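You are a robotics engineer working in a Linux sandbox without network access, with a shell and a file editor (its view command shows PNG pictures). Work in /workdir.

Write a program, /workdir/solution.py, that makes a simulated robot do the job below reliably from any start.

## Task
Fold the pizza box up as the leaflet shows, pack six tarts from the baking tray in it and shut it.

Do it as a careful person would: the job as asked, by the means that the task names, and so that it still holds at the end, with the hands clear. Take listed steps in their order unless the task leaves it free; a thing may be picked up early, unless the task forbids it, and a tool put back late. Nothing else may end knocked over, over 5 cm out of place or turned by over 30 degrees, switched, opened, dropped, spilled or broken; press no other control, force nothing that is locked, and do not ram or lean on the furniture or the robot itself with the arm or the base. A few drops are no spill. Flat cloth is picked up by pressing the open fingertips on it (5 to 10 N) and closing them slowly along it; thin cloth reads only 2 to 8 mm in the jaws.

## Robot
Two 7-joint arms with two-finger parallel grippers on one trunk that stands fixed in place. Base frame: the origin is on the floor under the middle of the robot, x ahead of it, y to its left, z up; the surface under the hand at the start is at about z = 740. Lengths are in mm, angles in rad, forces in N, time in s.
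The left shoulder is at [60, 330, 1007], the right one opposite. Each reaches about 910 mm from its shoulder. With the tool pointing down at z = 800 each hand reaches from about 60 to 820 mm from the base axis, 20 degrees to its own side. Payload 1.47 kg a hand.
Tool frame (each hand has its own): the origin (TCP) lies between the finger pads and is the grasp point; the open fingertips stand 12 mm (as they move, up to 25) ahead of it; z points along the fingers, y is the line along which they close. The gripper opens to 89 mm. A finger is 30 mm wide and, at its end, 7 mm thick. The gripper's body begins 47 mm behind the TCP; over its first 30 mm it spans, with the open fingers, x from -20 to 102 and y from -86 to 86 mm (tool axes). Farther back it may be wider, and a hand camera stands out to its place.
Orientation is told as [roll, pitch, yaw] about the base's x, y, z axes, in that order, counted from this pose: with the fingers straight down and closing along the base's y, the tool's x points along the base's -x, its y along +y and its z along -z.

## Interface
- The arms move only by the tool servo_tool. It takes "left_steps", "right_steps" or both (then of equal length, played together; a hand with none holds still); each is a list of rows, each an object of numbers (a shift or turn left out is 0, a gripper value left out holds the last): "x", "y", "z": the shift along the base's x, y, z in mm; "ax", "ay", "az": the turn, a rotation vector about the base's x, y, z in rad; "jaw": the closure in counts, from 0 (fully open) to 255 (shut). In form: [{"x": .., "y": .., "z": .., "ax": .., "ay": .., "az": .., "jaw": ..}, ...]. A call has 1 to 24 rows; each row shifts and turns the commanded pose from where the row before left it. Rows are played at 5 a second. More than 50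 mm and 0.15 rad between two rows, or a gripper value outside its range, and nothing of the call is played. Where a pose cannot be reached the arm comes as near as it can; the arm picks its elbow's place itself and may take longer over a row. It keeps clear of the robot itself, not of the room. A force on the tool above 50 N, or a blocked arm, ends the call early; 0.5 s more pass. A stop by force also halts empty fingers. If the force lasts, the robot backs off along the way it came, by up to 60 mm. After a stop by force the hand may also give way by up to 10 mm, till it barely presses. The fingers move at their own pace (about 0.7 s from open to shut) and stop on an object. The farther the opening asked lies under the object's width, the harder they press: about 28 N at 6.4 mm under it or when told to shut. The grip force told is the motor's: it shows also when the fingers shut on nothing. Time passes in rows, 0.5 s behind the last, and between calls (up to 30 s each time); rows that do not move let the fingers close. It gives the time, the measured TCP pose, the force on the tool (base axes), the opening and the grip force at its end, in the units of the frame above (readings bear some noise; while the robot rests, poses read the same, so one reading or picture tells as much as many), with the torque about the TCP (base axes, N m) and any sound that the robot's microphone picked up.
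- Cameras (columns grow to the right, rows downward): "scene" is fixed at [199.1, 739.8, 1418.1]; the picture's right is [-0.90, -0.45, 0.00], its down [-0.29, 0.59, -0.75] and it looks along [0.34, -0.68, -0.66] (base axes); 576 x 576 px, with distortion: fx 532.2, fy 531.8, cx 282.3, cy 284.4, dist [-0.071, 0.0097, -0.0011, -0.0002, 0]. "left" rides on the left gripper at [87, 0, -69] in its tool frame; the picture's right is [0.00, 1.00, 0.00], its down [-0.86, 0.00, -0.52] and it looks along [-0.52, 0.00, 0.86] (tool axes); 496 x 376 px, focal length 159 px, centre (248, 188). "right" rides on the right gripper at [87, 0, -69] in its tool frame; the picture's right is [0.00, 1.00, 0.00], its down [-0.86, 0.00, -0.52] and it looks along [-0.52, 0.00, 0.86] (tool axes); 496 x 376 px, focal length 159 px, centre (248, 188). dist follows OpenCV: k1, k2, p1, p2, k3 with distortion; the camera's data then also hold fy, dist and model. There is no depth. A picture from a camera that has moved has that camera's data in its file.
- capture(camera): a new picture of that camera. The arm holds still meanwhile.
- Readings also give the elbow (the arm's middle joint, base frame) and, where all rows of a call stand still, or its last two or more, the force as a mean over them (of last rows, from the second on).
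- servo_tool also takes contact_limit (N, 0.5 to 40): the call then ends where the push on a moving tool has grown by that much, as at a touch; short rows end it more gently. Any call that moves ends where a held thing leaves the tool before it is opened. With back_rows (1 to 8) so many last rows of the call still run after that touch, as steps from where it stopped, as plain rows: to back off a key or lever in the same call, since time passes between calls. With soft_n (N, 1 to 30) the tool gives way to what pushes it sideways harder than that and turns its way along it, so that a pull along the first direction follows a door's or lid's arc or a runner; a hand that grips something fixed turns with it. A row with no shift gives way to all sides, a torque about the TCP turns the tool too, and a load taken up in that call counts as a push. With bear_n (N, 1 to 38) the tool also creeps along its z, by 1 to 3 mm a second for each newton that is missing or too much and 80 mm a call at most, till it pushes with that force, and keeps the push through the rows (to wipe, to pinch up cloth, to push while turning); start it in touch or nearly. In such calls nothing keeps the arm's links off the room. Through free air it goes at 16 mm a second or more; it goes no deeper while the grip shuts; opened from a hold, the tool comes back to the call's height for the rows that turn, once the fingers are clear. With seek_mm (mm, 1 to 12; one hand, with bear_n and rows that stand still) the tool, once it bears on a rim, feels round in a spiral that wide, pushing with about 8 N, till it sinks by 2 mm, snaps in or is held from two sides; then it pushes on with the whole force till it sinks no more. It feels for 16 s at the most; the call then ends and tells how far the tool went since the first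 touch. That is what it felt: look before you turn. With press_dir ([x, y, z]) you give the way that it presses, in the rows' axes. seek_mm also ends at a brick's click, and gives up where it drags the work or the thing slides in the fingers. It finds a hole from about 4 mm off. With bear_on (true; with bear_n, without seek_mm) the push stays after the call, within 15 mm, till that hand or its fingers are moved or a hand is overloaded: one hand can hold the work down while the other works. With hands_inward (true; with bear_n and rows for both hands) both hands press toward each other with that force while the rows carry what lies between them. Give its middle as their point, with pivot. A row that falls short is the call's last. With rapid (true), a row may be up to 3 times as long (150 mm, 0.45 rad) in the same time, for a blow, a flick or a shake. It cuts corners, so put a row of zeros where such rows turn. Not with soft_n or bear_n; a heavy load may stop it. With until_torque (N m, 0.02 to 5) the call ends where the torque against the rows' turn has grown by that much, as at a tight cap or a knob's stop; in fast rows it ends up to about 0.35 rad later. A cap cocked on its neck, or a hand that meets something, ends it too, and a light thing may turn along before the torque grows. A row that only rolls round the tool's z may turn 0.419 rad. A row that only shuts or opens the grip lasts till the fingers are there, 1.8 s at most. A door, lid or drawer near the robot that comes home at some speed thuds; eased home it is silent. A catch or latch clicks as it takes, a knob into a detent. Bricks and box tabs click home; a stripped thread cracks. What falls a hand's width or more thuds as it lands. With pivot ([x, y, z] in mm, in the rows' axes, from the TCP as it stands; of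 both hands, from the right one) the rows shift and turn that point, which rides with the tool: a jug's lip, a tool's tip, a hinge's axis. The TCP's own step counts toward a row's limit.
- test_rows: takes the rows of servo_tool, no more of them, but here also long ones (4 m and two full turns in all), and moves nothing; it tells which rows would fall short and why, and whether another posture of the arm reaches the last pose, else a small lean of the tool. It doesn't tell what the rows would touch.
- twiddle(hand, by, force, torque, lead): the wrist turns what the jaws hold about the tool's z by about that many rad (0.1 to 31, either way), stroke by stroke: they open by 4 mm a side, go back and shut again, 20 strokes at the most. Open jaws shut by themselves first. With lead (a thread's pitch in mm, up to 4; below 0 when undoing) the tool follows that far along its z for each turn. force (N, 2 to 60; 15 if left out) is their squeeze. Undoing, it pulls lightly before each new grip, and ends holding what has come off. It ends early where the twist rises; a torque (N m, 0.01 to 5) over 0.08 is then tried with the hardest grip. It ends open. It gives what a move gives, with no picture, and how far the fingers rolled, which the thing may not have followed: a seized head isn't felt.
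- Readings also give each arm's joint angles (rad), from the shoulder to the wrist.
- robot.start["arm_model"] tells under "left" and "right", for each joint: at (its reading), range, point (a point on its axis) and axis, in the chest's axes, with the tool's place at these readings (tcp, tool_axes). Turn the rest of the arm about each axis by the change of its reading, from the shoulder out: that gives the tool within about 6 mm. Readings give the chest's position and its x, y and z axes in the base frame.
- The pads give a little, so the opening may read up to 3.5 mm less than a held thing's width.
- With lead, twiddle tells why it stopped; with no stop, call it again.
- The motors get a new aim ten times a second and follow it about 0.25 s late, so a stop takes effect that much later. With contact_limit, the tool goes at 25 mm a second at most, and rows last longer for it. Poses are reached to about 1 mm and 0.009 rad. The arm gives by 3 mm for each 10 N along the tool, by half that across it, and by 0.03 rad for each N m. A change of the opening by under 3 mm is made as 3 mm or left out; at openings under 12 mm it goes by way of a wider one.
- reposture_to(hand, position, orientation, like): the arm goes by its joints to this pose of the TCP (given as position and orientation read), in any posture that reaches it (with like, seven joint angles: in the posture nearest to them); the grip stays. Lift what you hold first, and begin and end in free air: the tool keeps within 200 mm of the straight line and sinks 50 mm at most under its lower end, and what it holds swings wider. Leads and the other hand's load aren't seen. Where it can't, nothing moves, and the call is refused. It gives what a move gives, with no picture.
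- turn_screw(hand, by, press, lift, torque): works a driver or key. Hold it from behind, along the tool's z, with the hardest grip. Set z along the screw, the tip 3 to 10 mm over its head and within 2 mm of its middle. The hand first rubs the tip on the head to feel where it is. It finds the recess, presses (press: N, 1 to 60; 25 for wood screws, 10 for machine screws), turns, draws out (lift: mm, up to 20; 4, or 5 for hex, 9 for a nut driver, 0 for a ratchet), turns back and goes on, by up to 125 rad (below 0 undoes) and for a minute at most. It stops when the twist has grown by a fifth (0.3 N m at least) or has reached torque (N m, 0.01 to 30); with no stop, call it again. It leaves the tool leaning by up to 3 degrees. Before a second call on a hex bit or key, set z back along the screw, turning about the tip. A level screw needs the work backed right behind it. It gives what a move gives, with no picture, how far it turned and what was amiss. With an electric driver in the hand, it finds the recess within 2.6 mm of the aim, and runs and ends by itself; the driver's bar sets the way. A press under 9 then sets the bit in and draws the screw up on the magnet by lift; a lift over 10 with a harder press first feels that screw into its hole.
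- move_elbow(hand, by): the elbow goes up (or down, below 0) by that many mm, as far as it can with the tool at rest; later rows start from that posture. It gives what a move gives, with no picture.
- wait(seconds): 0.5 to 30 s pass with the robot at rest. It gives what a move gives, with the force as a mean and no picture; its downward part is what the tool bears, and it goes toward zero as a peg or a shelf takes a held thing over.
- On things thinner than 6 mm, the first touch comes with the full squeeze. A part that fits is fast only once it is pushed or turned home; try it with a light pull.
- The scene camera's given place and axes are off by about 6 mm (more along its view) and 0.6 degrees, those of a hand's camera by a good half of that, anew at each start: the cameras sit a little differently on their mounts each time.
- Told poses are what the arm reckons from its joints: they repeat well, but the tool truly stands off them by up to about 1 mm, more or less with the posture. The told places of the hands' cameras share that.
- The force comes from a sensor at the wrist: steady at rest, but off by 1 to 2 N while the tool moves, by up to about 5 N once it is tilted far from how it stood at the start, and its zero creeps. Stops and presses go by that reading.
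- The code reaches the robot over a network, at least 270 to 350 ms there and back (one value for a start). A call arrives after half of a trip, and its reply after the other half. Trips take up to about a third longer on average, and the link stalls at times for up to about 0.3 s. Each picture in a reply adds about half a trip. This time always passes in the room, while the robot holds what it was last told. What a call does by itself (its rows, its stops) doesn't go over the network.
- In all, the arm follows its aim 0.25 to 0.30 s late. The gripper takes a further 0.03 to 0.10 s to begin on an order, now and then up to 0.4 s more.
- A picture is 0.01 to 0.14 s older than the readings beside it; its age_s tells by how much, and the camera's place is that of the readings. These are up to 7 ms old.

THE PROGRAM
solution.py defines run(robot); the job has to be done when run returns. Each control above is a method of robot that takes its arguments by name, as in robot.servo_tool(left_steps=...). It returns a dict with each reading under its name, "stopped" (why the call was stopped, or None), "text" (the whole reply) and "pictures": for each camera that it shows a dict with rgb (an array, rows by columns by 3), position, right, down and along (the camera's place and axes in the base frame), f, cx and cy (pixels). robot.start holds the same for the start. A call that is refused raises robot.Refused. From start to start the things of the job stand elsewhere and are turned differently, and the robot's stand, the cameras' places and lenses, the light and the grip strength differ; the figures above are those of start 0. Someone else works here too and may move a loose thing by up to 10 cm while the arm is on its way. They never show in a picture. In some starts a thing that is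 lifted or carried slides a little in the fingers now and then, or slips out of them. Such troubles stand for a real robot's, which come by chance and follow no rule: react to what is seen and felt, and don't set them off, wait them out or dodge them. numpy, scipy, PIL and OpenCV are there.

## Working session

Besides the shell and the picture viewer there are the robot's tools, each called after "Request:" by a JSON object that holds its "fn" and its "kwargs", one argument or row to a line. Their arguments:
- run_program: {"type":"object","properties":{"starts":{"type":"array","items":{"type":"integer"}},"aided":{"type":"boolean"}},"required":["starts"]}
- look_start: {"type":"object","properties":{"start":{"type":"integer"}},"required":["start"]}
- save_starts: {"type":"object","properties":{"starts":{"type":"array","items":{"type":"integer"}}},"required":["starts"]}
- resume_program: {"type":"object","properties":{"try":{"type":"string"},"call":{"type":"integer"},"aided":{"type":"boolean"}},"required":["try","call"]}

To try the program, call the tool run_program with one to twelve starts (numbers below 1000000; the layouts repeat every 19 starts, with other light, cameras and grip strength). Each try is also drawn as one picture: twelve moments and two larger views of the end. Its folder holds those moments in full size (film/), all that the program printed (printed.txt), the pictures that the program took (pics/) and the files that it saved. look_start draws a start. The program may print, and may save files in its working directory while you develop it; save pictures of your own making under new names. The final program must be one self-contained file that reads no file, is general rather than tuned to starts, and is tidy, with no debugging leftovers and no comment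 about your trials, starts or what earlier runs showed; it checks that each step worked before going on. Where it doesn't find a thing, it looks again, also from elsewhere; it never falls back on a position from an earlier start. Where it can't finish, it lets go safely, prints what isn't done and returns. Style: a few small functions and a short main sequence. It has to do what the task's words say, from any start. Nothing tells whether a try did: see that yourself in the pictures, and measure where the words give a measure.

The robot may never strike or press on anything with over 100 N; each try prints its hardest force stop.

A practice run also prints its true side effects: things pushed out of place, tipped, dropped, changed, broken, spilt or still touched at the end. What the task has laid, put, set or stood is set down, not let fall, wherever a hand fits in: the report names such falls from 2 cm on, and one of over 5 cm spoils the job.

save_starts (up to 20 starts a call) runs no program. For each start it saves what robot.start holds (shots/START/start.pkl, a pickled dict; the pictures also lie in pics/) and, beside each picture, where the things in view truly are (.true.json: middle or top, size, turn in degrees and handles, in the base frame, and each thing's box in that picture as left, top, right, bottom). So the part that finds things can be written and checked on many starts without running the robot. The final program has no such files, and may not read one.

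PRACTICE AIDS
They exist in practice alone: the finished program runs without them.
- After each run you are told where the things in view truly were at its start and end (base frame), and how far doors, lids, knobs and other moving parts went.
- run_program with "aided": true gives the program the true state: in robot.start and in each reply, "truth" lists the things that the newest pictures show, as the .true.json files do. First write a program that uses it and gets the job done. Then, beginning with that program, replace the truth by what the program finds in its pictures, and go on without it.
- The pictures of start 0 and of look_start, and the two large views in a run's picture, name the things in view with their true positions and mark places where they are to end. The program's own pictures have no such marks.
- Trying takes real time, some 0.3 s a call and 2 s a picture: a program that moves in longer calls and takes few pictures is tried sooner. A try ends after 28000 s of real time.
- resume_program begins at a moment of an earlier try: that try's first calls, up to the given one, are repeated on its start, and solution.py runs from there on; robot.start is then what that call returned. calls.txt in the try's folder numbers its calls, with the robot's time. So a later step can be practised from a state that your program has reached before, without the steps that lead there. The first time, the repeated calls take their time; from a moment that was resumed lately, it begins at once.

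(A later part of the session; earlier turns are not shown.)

Request:
{"fn": "resume_program", "kwargs": {
  "try": "029_start0",
  "call": 61,
  "aided": true
}}

```text
start 0: the program ran to its end; ended at 205 s after 21 calls; force stops 0; side effects: pizza box is still touched; picture: runs/030_start0/film.png
truly, at the start (base frame, mm): pizza box middle [590.0, 131.0, 741.0], turned 0.0 degrees; tart middle [659.0, -205.0, 754.0], turned 14.0 degrees; pizza box inside top [590.0, 132.0, 743.0], turned 0.0 degrees; tart middle [661.0, -122.0, 754.0], turned -43.0 degrees; tart middle [493.0, -118.0, 754.0], turned 89.0 degrees; tart middle [577.0, -120.0, 754.0], turned -157.0 degrees; tart middle [491.0, -201.0, 754.0], turned 146.0 degrees; tart middle [575.0, -203.0, 754.0], turned -100.0 degrees; pizza box left side middle [471.0, 130.0, 741.0], turned to 0.0 degrees (shut 90.0, open 0.0); baking tray middle [576.0, -162.0, 744.0], turned 89.0 degrees; pizza box left front ear middle [472.0, 3.0, 741.0], turned to -0.0 degrees (shut 90.0, open 0.0); pizza box left back ear middle [471.0, 254.0, 741.0], turned to 0.0 degrees (shut 90.0, open 0.0); rinse arm middle [655.0, -360.0, 762.0], turned 0.0 degrees; wash nozzle middle [545.0, -515.0, 764.0], turned -90.0 degrees; wash arm middle [655.0, -435.0, 764.0], turned 0.0 degrees; pizza box front wall middle [591.0, 6.0, 741.0], turned to -0.0 degrees (shut 90.0, open 0.0)
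truly, at the end (base frame, mm): pizza box middle [465.0, 204.0, 741.0], turned 6.0 degrees; tart middle [659.0, -205.0, 754.0], turned 14.0 degrees; pizza box inside top [464.0, 206.0, 743.0], turned 6.0 degrees; tart middle [661.0, -122.0, 754.0], turned -43.0 degrees; tart middle [493.0, -118.0, 754.0], turned 89.0 degrees; tart middle [577.0, -120.0, 754.0], turned -157.0 degrees; tart middle [491.0, -201.0, 754.0], turned 146.0 degrees; pizza box wall top middle [480.0, 61.0, 765.0], turned to 3.1 degrees (shut 90.0, open 0.0); pizza box inner wall middle [482.0, 40.0, 779.0], turned to 0.9 degrees (shut 90.0, open 0.0); pizza box front wall middle [478.0, 83.0, 752.0], turned to 28.6 degrees (shut 90.0, open 0.0); pizza box back wall middle [451.0, 328.0, 741.0], turned to 0.2 degrees (shut 90.0, open 0.0); pizza box left side middle [363.0, 193.0, 763.0], turned to 74.6 degrees (shut 90.0, open 0.0); pizza box left back ear middle [376.0, 296.0, 770.0], turned to 85.3 degrees (shut 90.0, open 0.0); pizza box left front ear middle [401.0, 97.0, 771.0], turned to 87.2 degrees (shut 90.0, open 0.0); pizza box right front ear middle [550.0, 113.0, 771.0], turned to 87.5 degrees (shut 90.0, open 0.0); pizza box right back ear middle [532.0, 311.0, 770.0], turned to 88.4 degrees (shut 90.0, open 0.0)
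truly, parts that move: pizza box left side turns from 90 (shut) to 0 (open) degrees: 0 at the start, 0 to 74.6 on the way, 74.6 at the end; pizza box left front ear turns from 90 (shut) to 0 (open) degrees: -0 at the start, -0 to 87.2 on the way, 87.2 at the end; pizza box left back ear turns from 90 (shut) to 0 (open) degrees: 0 at the start, 0 to 85.4 on the way, 85.3 at the end; pizza box front wall turns from 90 (shut) to 0 (open) degrees: -0 at the start, -0 to 80.8 on the way, 28.6 at the end; pizza box inner wall turns from 90 (shut) to 0 (open) degrees: -0.4 at the start, -0.4 to 7.2 on the way, 0.9 at the end; pizza box wall top turns from 90 (shut) to 0 (open) degrees: 1.7 at the start, 1.7 to 10.8 on the way, 3.1 at the end; pizza box back wall turns from 90 (shut) to 0 (open) degrees: 0.1 at the start, 0.1 to 0.2 on the way, 0.2 at the end; pizza box right side turns from 90 (shut) to 0 (open) degrees: 74.3 at the start, 74.2 to 74.3 on the way, 74.2 at the end
```

```bash
cd /workdir; ./lg | tail -28; ./mont - 3 1.3 -3:
```

```text
/workdir/runs/030_start0
62 r [484.6   9.3 839.8] e [-0.9  0.7  0.1] F [-0.3 -0.2 -0.3] w 8.5   box 465 204 741 y6 t0 |FW=38.3 IW=1.2 LB=85.4 LF=87.2 LS=74.6 RF=87.5 RS=74.3 WT=3.5
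64 r [473.8 108.2 835.3] e [-0.6 -0.2  0.2] F [ 0.  -0.1 -0.1] w 54.7   box 465 204 741 y6 t0 |FW=38.2 IW=0.9 LB=85.4 LF=87.2 LS=74.6 RF=87.5 RS=74.2 WT=3.1
65 r [472.3 108.3 826.2] e [-1.3 -0.5 -1.5] F [-0.1 -0.1 -0.2] w 54.7   box 465 204 741 y6 t0 |FW=38.2 IW=0.9 LB=85.4 LF=87.2 LS=74.6 RF=87.5 RS=74.2 WT=3.1
66 r [473.4 107.5 820.4] e [-0.5 -0.2 -1.5] F [ 0.2  0.1 -0.2] w 54.7   box 465 204 741 y6 t0 |FW=38.2 IW=0.9 LB=85.4 LF=87.2 LS=74.6 RF=87.5 RS=74.2 WT=3.1
67 r [472.9 109.5 814.3] e [-0.6 -0.  -1.1] F [ 0.1  0.1 -0.1] w 54.7   box 465 204 741 y6 t0 |FW=38.2 IW=0.9 LB=85.4 LF=87.2 LS=74.6 RF=87.5 RS=74.2 WT=3.1
68 r [472.7 111.6 805.8] e [-0.6  0.1 -1.6] F [ 0.  -0.4  0. ] w 54.7   box 465 204 741 y6 t0 |FW=38.2 IW=0.9 LB=85.4 LF=87.2 LS=74.6 RF=87.5 RS=74.2 WT=3.1
69 r [473.1 112.1 800.2] e [-0.3 -0.5 -0. ] F [ 0.  -0.1 -0.3] w 54.7   box 465 204 741 y6 t0 |FW=38.2 IW=0.9 LB=85.4 LF=87.2 LS=74.6 RF=87.5 RS=74.2 WT=3.1
70 r [473.7 111.6 792.8] e [-0.  -0.  -0.3] F [-0.2 -0.1  0. ] w 54.7   box 465 204 741 y6 t0 |FW=38.2 IW=0.9 LB=85.4 LF=87.2 LS=74.6 RF=87.5 RS=74.2 WT=3.1
71 r [474.7 108.5 786.1] e [ 0.2 -0.4 -0.4] F [ 0.2 -0.1 -0.1] w 54.7   box 465 204 741 y6 t0 |FW=36.8 IW=0.9 LB=85.4 LF=87.2 LS=74.6 RF=87.5 RS=74.2 WT=3.1
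72 cap left box 465 204 741 y6 t0 |FW=36.8 IW=0.9 LB=85.4 LF=87.2 LS=74.6 RF=87.5 RS=74.2 WT=3.1
73 r [473.5 123.4 786.6] e [ 0.1 -0.5 -0.6] F [ 0.  -0.1 -0.1] w 44.8   box 465 204 741 y6 t0 |FW=36.8 IW=0.9 LB=85.4 LF=87.2 LS=74.6 RF=87.5 RS=74.2 WT=3.1
74 r [473.7 119.3 783.8] e [-0.2 -0.2 -0.3] F [-0.2 -0.1 -0.1] w 35.6   box 465 204 741 y6 t0 |FW=36.8 IW=0.9 LB=85.4 LF=87.2 LS=74.6 RF=87.5 RS=74.2 WT=3.1
75 r [474.7 115.  780. ] e [ 0.4 -0.5 -0.6] F [-0.2  0.2 -0.2] w 27.5   box 465 204 741 y6 t0 |FW=36.8 IW=0.9 LB=85.4 LF=87.2 LS=74.6 RF=87.5 RS=74.2 WT=3.1
76 r [474.4 111.3 777.4] e [-0.3 -0.2 -0.5] F [-0.3  0.1  0. ] w 19.6   box 465 204 741 y6 t0 |FW=36.7 IW=0.9 LB=85.4 LF=87.2 LS=74.6 RF=87.5 RS=74.2 WT=3.1
77 r [475.2 107.4 775.7] e [ 0.1 -0.1 -0.1] F [-0.2  0.  -0.2] w 11.5   box 465 204 741 y6 t0 |FW=36.7 IW=0.9 LB=85.3 LF=87.2 LS=74.6 RF=87.5 RS=74.2 WT=3.1
78 r [474.8 108.5 775.1] e [-0.2 -0.  -0.3] F [-0.1 -0.1 -0.1] w 3.6   box 465 204 741 y6 t0 |FW=36.7 IW=0.9 LB=85.3 LF=87.2 LS=74.6 RF=87.5 RS=74.2 WT=3.1
79 cap left box 465 204 741 y6 t0 |FW=36.7 IW=0.9 LB=85.3 LF=87.2 LS=74.6 RF=87.5 RS=74.2 WT=3.1
80 r [474.9 104.9 775.4] e [-0.4 -0.6 -0.3] F [0.  1.4 0.5] w 25.2   box 465 204 741 y6 t0 |FW=26.6 IW=0.9 LB=85.3 LF=87.2 LS=74.6 RF=87.5 RS=74.2 WT=3.1
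81 r [474.2 105.3 843.6] e [-1.1 -0.2 -1.1] F [ 0.  -0.4 -0.3] w 25.6   box 465 204 741 y6 t0 |FW=28.6 IW=0.9 LB=85.3 LF=87.2 LS=74.6 RF=87.5 RS=74.2 WT=3.1
82 cap left box 465 204 741 y6 t0 |FW=28.6 IW=0.9 LB=85.3 LF=87.2 LS=74.6 RF=87.5 RS=74.2 WT=3.1
```

View /workdir/tmp/a.png

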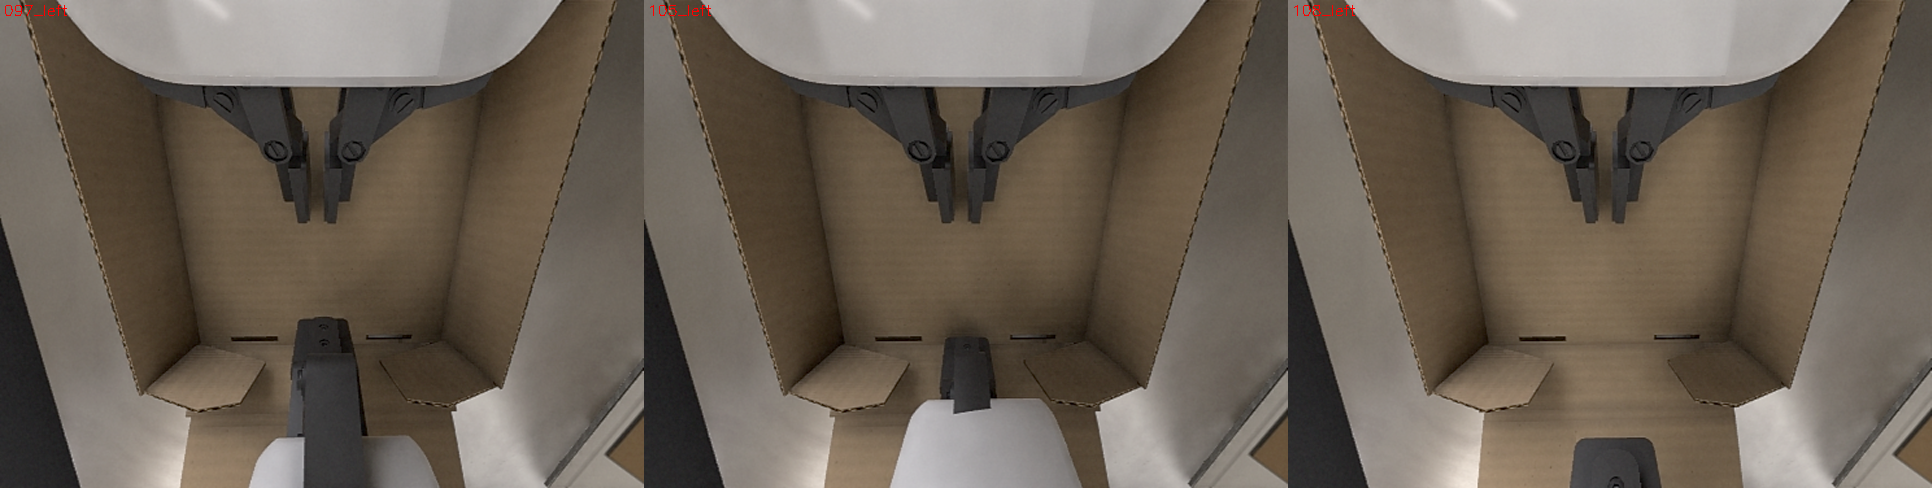

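```bash
cd /workdir; ls; ls exp runs | head -80; cat lib0.py lib1.py
```

```text
exp
geo.py
lg
lib0.py
lib1.py
mont
pics
runs
shots
solution.py
start0
tmp
exp:
e1.py
e10.py
e11.py
e12.py
e13.py
e2.py
e3.py
e4.py
e5.py
e6.py
e7.py
e8.py
e9.py

runs:
002_start0
003_start0
004_start0
005_start0
006_start0
007_start0
008_start0
009_start0
010_start0
011_start0
012_start0
013_start0
014_start0
015_start0
016_start0
017_start0
018_start0
019_start0
020_start0
021_start0
022_start0
023_start0
024_start0
025_start0
026_start0
027_start0
028_start0
029_start0
030_start0
import numpy as np, cv2, time, pickle
from scipy.spatial.transform import Rotation as Rot
np.set_printoptions(precision=1,suppress=True,linewidth=200)
_LOG=open('log.txt','w'); _print=print
def print(*a): _print(*a,file=_LOG); _LOG.flush()
SHOWQ=False; STRICT=True
R0=np.diag([-1.,1,-1])
def rpy(r=0,p=0,y=0): return Rot.from_euler('xyz',[r,p,y],degrees=True).as_matrix()@R0
SHORT={'left side':'LS','right side':'RS','left front ear':'LF','right front ear':'RF','left back ear':'LB','right back ear':'RB','front wall':'FW','wall top':'WT','inner wall':'IW','back wall':'BW','lid':'LID','left lid wing':'LW','right lid wing':'RW','lid flap':'FL','':'box'}
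def tru(r):
    return {SHORT.get(t['name'][10:],t['name'][10:]):t for t in r.get('truth',[]) if 'pizza' in t['name']}
def angs(r):
    T=tru(r); s=''
    if 'box' in T: s+='box %d %d %d y%d t%d |'%(*T['box']['centre'],T['box']['yaw'],T['box']['tilt'])
    return s+' '.join('%s=%g'%(k,t['now']) for k,t in sorted(T.items()) if 'now' in t and abs(t['now'])>0.3)
class B:
    def __init__(s,robot,res=None):
        s.r=robot; s.last=robot.start; s.n=0; s.cmd={}; s.model=robot.start.get('arm_model')
        s.hist={}
        if res:
            import glob
            s.hist=pickle.load(open(glob.glob('/workdir/runs/%03d*/hist.pkl'%res[0])[0],'rb')); s.n=res[1]
            s.cmd,s.last=s.hist[s.n]; s.cmd=dict(s.cmd); s.model=s.hist['model']; s.last={**s.last,**{k:v for k,v in robot.start.items() if k!='truth'}}
        else:
            for h in ('left','right'): s.sync(h)
        s.hist['model']=s.model
    def save(s):
        s.hist[s.n]=(dict(s.cmd),{k:v for k,v in s.last.items() if k not in('pictures','text')}); pickle.dump(s.hist,open('hist.pkl','wb'))
    def sync(s,h): s.cmd[h]=(s.pos(h),s.rot(h))
    def pos(s,h): return np.array(s.last[h+'_position'],float)
    def rot(s,h): return Rot.from_euler('xyz',s.last[h+'_orientation']).as_matrix()@R0
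    def flex(s,h):
        m=s.model[h]; R=np.eye(3); t=np.zeros(3); ax=[];pt=[]
        for a,p,q0,q in zip(np.array(m['axis']),np.array(m['point']),m['at'],s.last[h+'_joint angles']):
            ax.append(R@a); pt.append(R@p+t)
            Q=Rot.from_rotvec(a*(q-q0)).as_matrix(); t=t+R@(p-Q@p); R=R@Q
        J=np.cross(ax,R@np.array(m['tcp'])+t-np.array(pt))
        return 1e-6*J.T@(np.array([1.7,1.15,1.2,1.45,0.9,0.4,0])[:,None]*J)+0.18*np.eye(3)
    def force(s,h): return np.array(s.last[h+'_wrist_force'],float)
    def call(s,name,**kw):
        r=getattr(s.r,name)(**kw); s.n+=1
        if 'left_position' in r: s.last={**s.last,**r}
        elif 'truth' in r: s.last={**s.last,'truth':r['truth']}
        s.save()
        return r
    def poses(s,h,path,step,astep,n):
        p,R=s.cmd[h]; out=[]
        for w in path:
            q=p if w[0] is None else np.array(w[0],float); Q=R if w[1] is None else w[1]
            rv=Rot.from_matrix(Q@R.T).as_rotvec()
            k=n or max(1,int(np.ceil(max(np.linalg.norm(q-p)/step,np.linalg.norm(rv)/astep))))
            out+=[(p+(q-p)*t,Rot.from_rotvec(rv*t).as_matrix()@R,w[2] if len(w)>2 else None) for t in np.arange(1,k+1)/k]
            p,R=q,Q
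        return out
    def go(s,left=None,right=None,step=40,astep=0.12,n=None,show=True,**kw):
        P={h:s.poses(h,p,step,astep,n) for h,p in (('left',left),('right',right)) if p}; hands=list(P)
        while True:
            m=max(len(v) for v in P.values())
            for v in P.values(): v+=[v[-1]]*(m-len(v))
            rows={}; old=dict(s.cmd)
            for h,v in P.items():
                rows[h+'_steps']=[]
                for p,R,j in v[:24]:
                    row=dict(zip(['x','y','z','ax','ay','az'],[float(x) for x in np.r_[p-s.cmd[h][0],Rot.from_matrix(R@s.cmd[h][1].T).as_rotvec()]]))
                    if j is not None: row['jaw']=j
                    rows[h+'_steps'].append(row); s.cmd[h]=(p,R)
            r=s.call('servo_tool',**rows,**kw)
            if r['stopped']:
                s.sync('left'); s.sync('right')
                if 'held thing left' not in r['stopped']: break
                k=int(r['stopped'].split('row ')[1].split()[0].strip(':,'))-1; print(s.n,'(slip stop row',k+1,')')
                P={h:(s.poses(h,[P[h][k]],20,astep,None)+P[h][k+1:] if h in P else s.poses(h,[old[h]],20,astep,None)) for h in ('left','right')}
                continue
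            if m<=24: break
            P={h:v[24:] for h,v in P.items()}
        for h in hands:
            if 'bear_n' in kw or 'soft_n' in kw: s.sync(h)
            if np.linalg.norm(s.pos(h)-s.cmd[h][0])>40: print(r['text']); raise RuntimeError('short')
            if show: print(s.n,h[0],s.pos(h),'e',s.pos(h)-s.cmd[h][0],'F',s.force(h),'w',r[h+'_width'],*(['q',' '.join('%.1f'%q for q in r[h+'_joint angles'])] if SHOWQ else []),(r['stopped'] or '')[:250], r.get('sound',''),angs(r))
        s.save()
        if r['stopped'] and STRICT and 'contact_limit' not in kw: print(r['stopped']); s.cap('scene'); s.cap('left'); s.cap('right'); raise RuntimeError('stopped')
        return r
    def hover(s,h,path,**kw):
        s.go(**{h:path+[(None,None)]},show=False,**kw); s.cmd[h]=(s.pos(h),s.cmd[h][1])
    def rel(s,h,d,**kw): return s.go(**{h:[(s.cmd[h][0]+d,None)]},**kw)
    def cap(s,c):
        r=s.call('capture',camera=c); s.cap_reply=r
        print(s.n,'cap',c,angs(r))
        return r['pictures'][c]
def tipz(w): return 12+np.sqrt(55**2-(w/2-9)**2)-42.04-0.1
def tcp(point,R,local): return np.array(point,float)-R@np.array(local,float)
def Ry(d): return Rot.from_euler('y',d,degrees=True).as_matrix()
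def Rx(d): return Rot.from_euler('x',d,degrees=True).as_matrix()
def Rz(d): return Rot.from_euler('z',d,degrees=True).as_matrix()
TZ=tipz(8.7); TIP=np.array([0,0,TZ]); SHUT=230; UP=np.array([0,0,1.])
def O(yaw,rx=0,ry=0): return Ry(ry)@Rx(rx)@Rz(yaw)@R0
class Fr:
    def __init__(s,x,y,yaw): s.o=np.array([x,y,740.]); s.yaw=yaw; s.R=Rz(yaw)
    def __call__(s,u,v,h): return s.o+s.R@np.array([u,v,h],float)
    def dir(s,u,v,h=0): return s.R@np.array([u,v,h],float)
    def ori(s,yaw,rx=0,ry=0): return s.R@O(yaw,rx,ry)
def frame(b):
    t=tru(b.last)['box']; return Fr(t['centre'][0],t['centre'][1],t['yaw'])
def W(point,R,jaw=SHUT,local=TIP): return (tcp(point,R,local),R,jaw)
def low(R): return 15*abs(R[2,0])+10.5*abs(R[2,1])
LEAN={'right':(270,45),'left':(90,-45)}
def unwind(b): b.go(left=[(None,O(120),SHUT)],right=[(None,O(-90),SHUT)],astep=0.14)
def drag(b,F,G,depth=8,gain=1.3):
    pts={'right':(0,-70),'left':(0,170)}; Rs={h:O(*LEAN[h]) for h in pts}
    def at(F,h): return {k:[W(F(*pts[k],h+low(Rs[k])),Rs[k])] for k in pts}
    b.go(**at(F,40)); b.go(**at(F,2.7-depth),n=5)
    n=max(4,int(np.linalg.norm(G.o-F.o)/10),int(abs(G.yaw-F.yaw)/2))
    path={k:[] for k in pts}
    for t in np.arange(1,n+1)/n*gain:
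        o=F.o+(G.o-F.o)*t; H=Fr(o[0],o[1],F.yaw+(G.yaw-F.yaw)*t); a=at(H,2.7-depth)
        for k in pts: path[k]+=a[k]
    b.go(**path,n=1)
    b.go(**at(H,100),step=15)
def hold(b,h,F,u,v,n=32,R=None,z=2.7):
    R=F.ori(*LEAN[h]) if R is None else R
    p=F(u,v,low(R)+z)
    b.hover(h,[W(F(u,v,90),R),W(p+[0,0,5],R)],step=25); f0=b.force(h); C=b.flex(h)
    b.go(**{h:[W(p-C@UP*n*0.8,R)]},n=5)
    b.rel(h,C@(b.force(h)-f0-UP*n),n=2)
def unhold(b,h,up=110):
    p=b.pos(h); b.go(**{h:[(p+[0,0,3],None),(p+[0,0,up],None)]},n=3)
def crack(b,h,g,c,n,L,R,M=290,top=50,k=2.6,half=15):
    "c: point on the crease at table level, n: unit direction from the free edge to the crease"
    T=M/L; N=k*T; g0=b.cmd[g][0]
    def Q(d,z,f=np.zeros(3)): return W(c-n*(d+half)+UP*z+C@f,R)
    C=np.eye(3)
    b.hover(h,[Q(L+6,90),Q(L+6,15),Q(L+6,5)]); C=b.flex(h); f0=b.force(h)
    b.go(**{h:[Q(L+5,0,-UP*3)]},n=2)
    b.go(**{h:[Q(L,0,n*N*0.7-UP*6)],g:[(g0-b.flex(g)@n*N*0.4,None)]},n=4)
    tip=b.pos(h)+R@TIP; c=tip+n*(L+half); print('edge',c)
    path=[Q(L,0,n*N-UP*3)]
    for th in np.r_[0:20:3,22:top+1:4]:
        t=np.radians(th); Tt=T*min(1,th/15)
        path.append(Q(L*np.cos(t),L*np.sin(t),N*(n*np.cos(t)-UP*np.sin(t))+Tt*(n*np.sin(t)+UP*np.cos(t))))
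    b.go(**{h:path},n=1)
    b.go(**{h:[Q(L+8,L*np.sin(t)-8),Q(L+8,3)],g:[(g0,None),(g0,None)]},n=3)
    return c
def side(b,h,g,F,s,v=0,dwell=8,fin=(27,22)):
    R=F.ori(180); L=45.5; n=F.dir(-s,0)
    c=crack(b,h,g,F(s*96.5,v,0),n,L,R); C=b.flex(h)
    def Q(d,z,dv=0,f=6): return W(c-n*(d+15)+UP*z+F.dir(0,dv)+C@n*f,R)
    b.go(**{h:[Q(43,3,0,1),Q(37,12,0,3),Q(30,20,0,5),Q(20,28,5),Q(10,30,15),Q(0,30,30),Q(-10,28,45),Q(-17,25,55),Q(-22,23,55)]},n=1)
    r=b.call('wait',seconds=dwell); print('dwell',angs(r),b.force(h))
    b.go(**{h:[Q(-10,30,55),Q(20,40,55),Q(25,90,55)]},step=15)
def ear(b,h,F,su,sv,end=152,r=30,z=10,dwell=5):
    R=F.ori(180)
    def Q(phi,z):
        c,s=np.cos(np.radians(phi)),np.sin(np.radians(phi)); k=11*abs(s)+15*abs(c)+1.35
        a,bb=r*c+k*s, r*s-k*c
        return W(F(su*(96.5-bb),sv*(98.5+a),z),R)
    st=lambda z: W(F(su*(96.5+40),sv*(98.5+r),z),R)
    b.hover(h,[st(80),st(z)])
    b.go(**{h:[Q(p,z) for p in np.linspace(0,end,13)]},step=15)
    if dwell: b.call('wait',seconds=dwell)
    b.go(**{h:[Q(p,z) for p in (130,100,80,65)]+[Q(65,80)]},step=20)
```

```bash
cd /workdir; cat exp/e7.py exp/e12.py exp/e13.py; cat geo.py; cat lg mont; cat shots/0/*scene*.true.json 2>/dev/null | head -100; ls shots/0 shots/0/pics
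```

```text
def run(robot):
    b=B(robot); unwind(b)
    F=frame(b); drag(b,F,Fr(450,185,0),gain=1.5); b.cap('left'); b.go(left=[([450,330,900],O(180))]); F=frame(b)
    hold(b,'right',F,15,-35)
    side(b,'left','right',F,-1); F=frame(b); side(b,'left','right',F,1); F=frame(b)
    ear(b,'left',F,1,1); ear(b,'left',F,-1,1)
    unhold(b,'right'); b.go(right=[W(F(0,-200,130),F.ori(225))]); b.go(left=[W(F(0,60,110),F.ori(90,-45))]); b.cap('left')
    F=frame(b); hold(b,'left',F,0,10)
    ear(b,'right',F,1,-1); ear(b,'right',F,-1,-1)
    b.cap('scene'); b.cap('left')
    F=frame(b); h='right'; n=F.dir(0,1); R=F.ori(90)
    b.go(right=[W(F(0,-210,100),F.ori(150))])
    c=crack(b,h,'left',F(0,-101.5,0),n,95.5,R,top=46)
    b.cap('left')
def run(robot):
    b=B(robot,(28,58)); F=frame(b); h='right'; n=F.dir(0,1); R=F.ori(90); C=b.flex(h); c=F(0,-100.5,0)
    def Q(d,z,f=0,fz=0): return W(c-n*(d+15)+UP*z+C@(n*f+UP*fz),R)
    b.go(right=[Q(96,6),Q(94,8,6)],n=2)
    path=[]
    for ps in range(15,91,7):
        t=np.radians(ps); path.append(Q(94*np.cos(t),94*np.sin(t)-7,min(7,3.2/np.sin(t))))
    b.go(right=path[:6],n=1); b.go(right=path[6:],n=1)
    for d,z in ((0,85),(-10,84),(-20,81),(-28,77),(-35,72),(-40,65),(-43,58),(-44,50)):
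        b.go(right=[Q(d,z,3)],n=2)
    b.cap('left')
    b.go(right=[Q(-44,100)],n=4)
    b.cap('left')
def jaw(w): return int(round(255*(1-w/88.7)))
def run(robot):
    b=B(robot,(29,61)); F=frame(b); h='right'; n=F.dir(0,1); R=F.ori(90); C=b.flex(h); c=F(0,-101.5,0)
    b.go(right=[W(c-n*40+UP*85,R),W(c-n*95+UP*75,R)],step=20)
    R=F.ori(180)
    def Q(x,z,w=55,f=0,fz=0):
        "x: pad face of the inner finger"
        return (c+n*(x-w/2)+UP*(z+tipz(w))+C@(n*f+UP*fz),R,jaw(w))
    b.hover(h,[Q(-95,75),Q(-85,60)]); C=b.flex(h)
    b.go(right=[Q(-65,66),Q(-45,76),Q(-25,83),Q(-5,86,55,2),Q(5,85,55,3),Q(15,82,55,3),Q(23,78,55,3),Q(30,73,55,3)],n=1)
    for x,z,f,fz in ((32,68,2,-4),(33,63,0,-5),(35,57,0,-6),(37,49,0,-6),(39,42,-1,-6),(39,35,-2,-6),(37,28,-3,-5)):
        b.go(right=[Q(x,z,55,f,fz)],n=2)
    b.cap('left')
    for w,z in ((45,24),(36,20),(28,16),(20,13),(12,11),(4,11)):
        b.go(right=[Q(max(w,9)-1.5,z,w)],n=2)
    b.cap('left')
    b.go(right=[Q(15,11,25)],n=3); b.go(right=[Q(15,80,25)],n=4)
    b.cap('left')
import numpy as np, cv2, json, pickle
def cam_axes(p): return np.array([p['right'],p['down'],p['along']],float)
def K(p): return np.array([[p['f'],0,p['cx']],[0,p.get('fy',p['f']),p['cy']],[0,0,1.]])
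def project(p,P):
    P=np.asarray(P,float).reshape(-1,3); Q=(P-np.array(p['position']))@cam_axes(p).T
    x=Q[:,:2]/Q[:,2:3]
    if p.get('dist') is not None:
        k1,k2,p1,p2,k3=p['dist']; r2=(x**2).sum(1); a,b=x[:,0],x[:,1]
        s=1+k1*r2+k2*r2**2+k3*r2**3
        x=np.c_[a*s+2*p1*a*b+p2*(r2+2*a*a), b*s+p1*(r2+2*b*b)+2*p2*a*b]
    return x*[p['f'],p.get('fy',p['f'])]+[p['cx'],p['cy']]
def ray(p,uv):
    uv=np.asarray(uv,float).reshape(-1,1,2)
    x=cv2.undistortPoints(uv,K(p),np.array(p.get('dist',[0]*5),float)).reshape(-1,2)
    return np.c_[x,np.ones(len(x))]@cam_axes(p)
def onz(p,uv,z):
    d=ray(p,uv); o=np.array(p['position']); return o+d*((z-o[2])/d[:,2:3])
def load(path):
    p=json.load(open(path.replace('.png','.json'))); p['rgb']=cv2.imread(path)[:,:,::-1].copy(); return p
def rectify(p,O,U,V,nu,nv):
    u,v=np.meshgrid(np.arange(nu),np.arange(nv))
    P=np.array(O)+u[...,None]*np.array(U)+v[...,None]*np.array(V)
    m=project(p,P).reshape(nv,nu,2).astype('f4')
    return cv2.remap(np.ascontiguousarray(p['rgb']),m[...,0],m[...,1],cv2.INTER_CUBIC)
#!/bin/bash
d=$(ls -d /workdir/runs/* | tail -1); echo $d; cat $d/log.txt; tail -20 $d/printed.txt
#!/usr/bin/env python3
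import sys,glob,cv2,numpy as np
# mont [run] [cols] [scale]
runs=sorted(glob.glob('/workdir/runs/*'))
a=sys.argv[1:]
run=runs[-1] if not a or a[0]=='-' else [r for r in runs if r.split('/')[-1].startswith(a[0])][0]
cols=int(a[1]) if len(a)>1 else 3; sc=float(a[2]) if len(a)>2 else 1.2
f=[x for x in sorted(glob.glob(run+'/pics/*.png')) if '/000_' not in x]
if len(a)>3: f=eval('f['+a[3]+']') if ':' in a[3] else [f[int(i)] for i in a[3].split(',')]
W,H=int(496*sc),int(376*sc); ims=[]
for x in f:
    im=cv2.imread(x)
    if 'scene' not in x: im=im[::-1,::-1]
    s=min(W/im.shape[1],H/im.shape[0]); im=cv2.resize(im,None,fx=s,fy=s,interpolation=cv2.INTER_CUBIC)
    im=(255*(im/255.)**0.7).astype('u1')
    o=np.zeros((H,W,3),'u1'); o[:im.shape[0],:im.shape[1]]=im[:H,:W]; cv2.putText(o,x.split('/')[-1][:-4],(3,15),0,0.5,(0,0,255),1); ims.append(o)
while len(ims)%cols: ims.append(np.zeros((H,W,3),'u1'))
cv2.imwrite('/workdir/tmp/a.png',np.vstack([np.hstack(ims[i:i+cols]) for i in range(0,len(ims),cols)]))
shots/0:
pics
start.pkl

shots/0/pics:
000_left.json
000_left.png
000_left.true.json
000_right.json
000_right.png
000_right.true.json
000_scene.json
000_scene.png
000_scene.true.json
```

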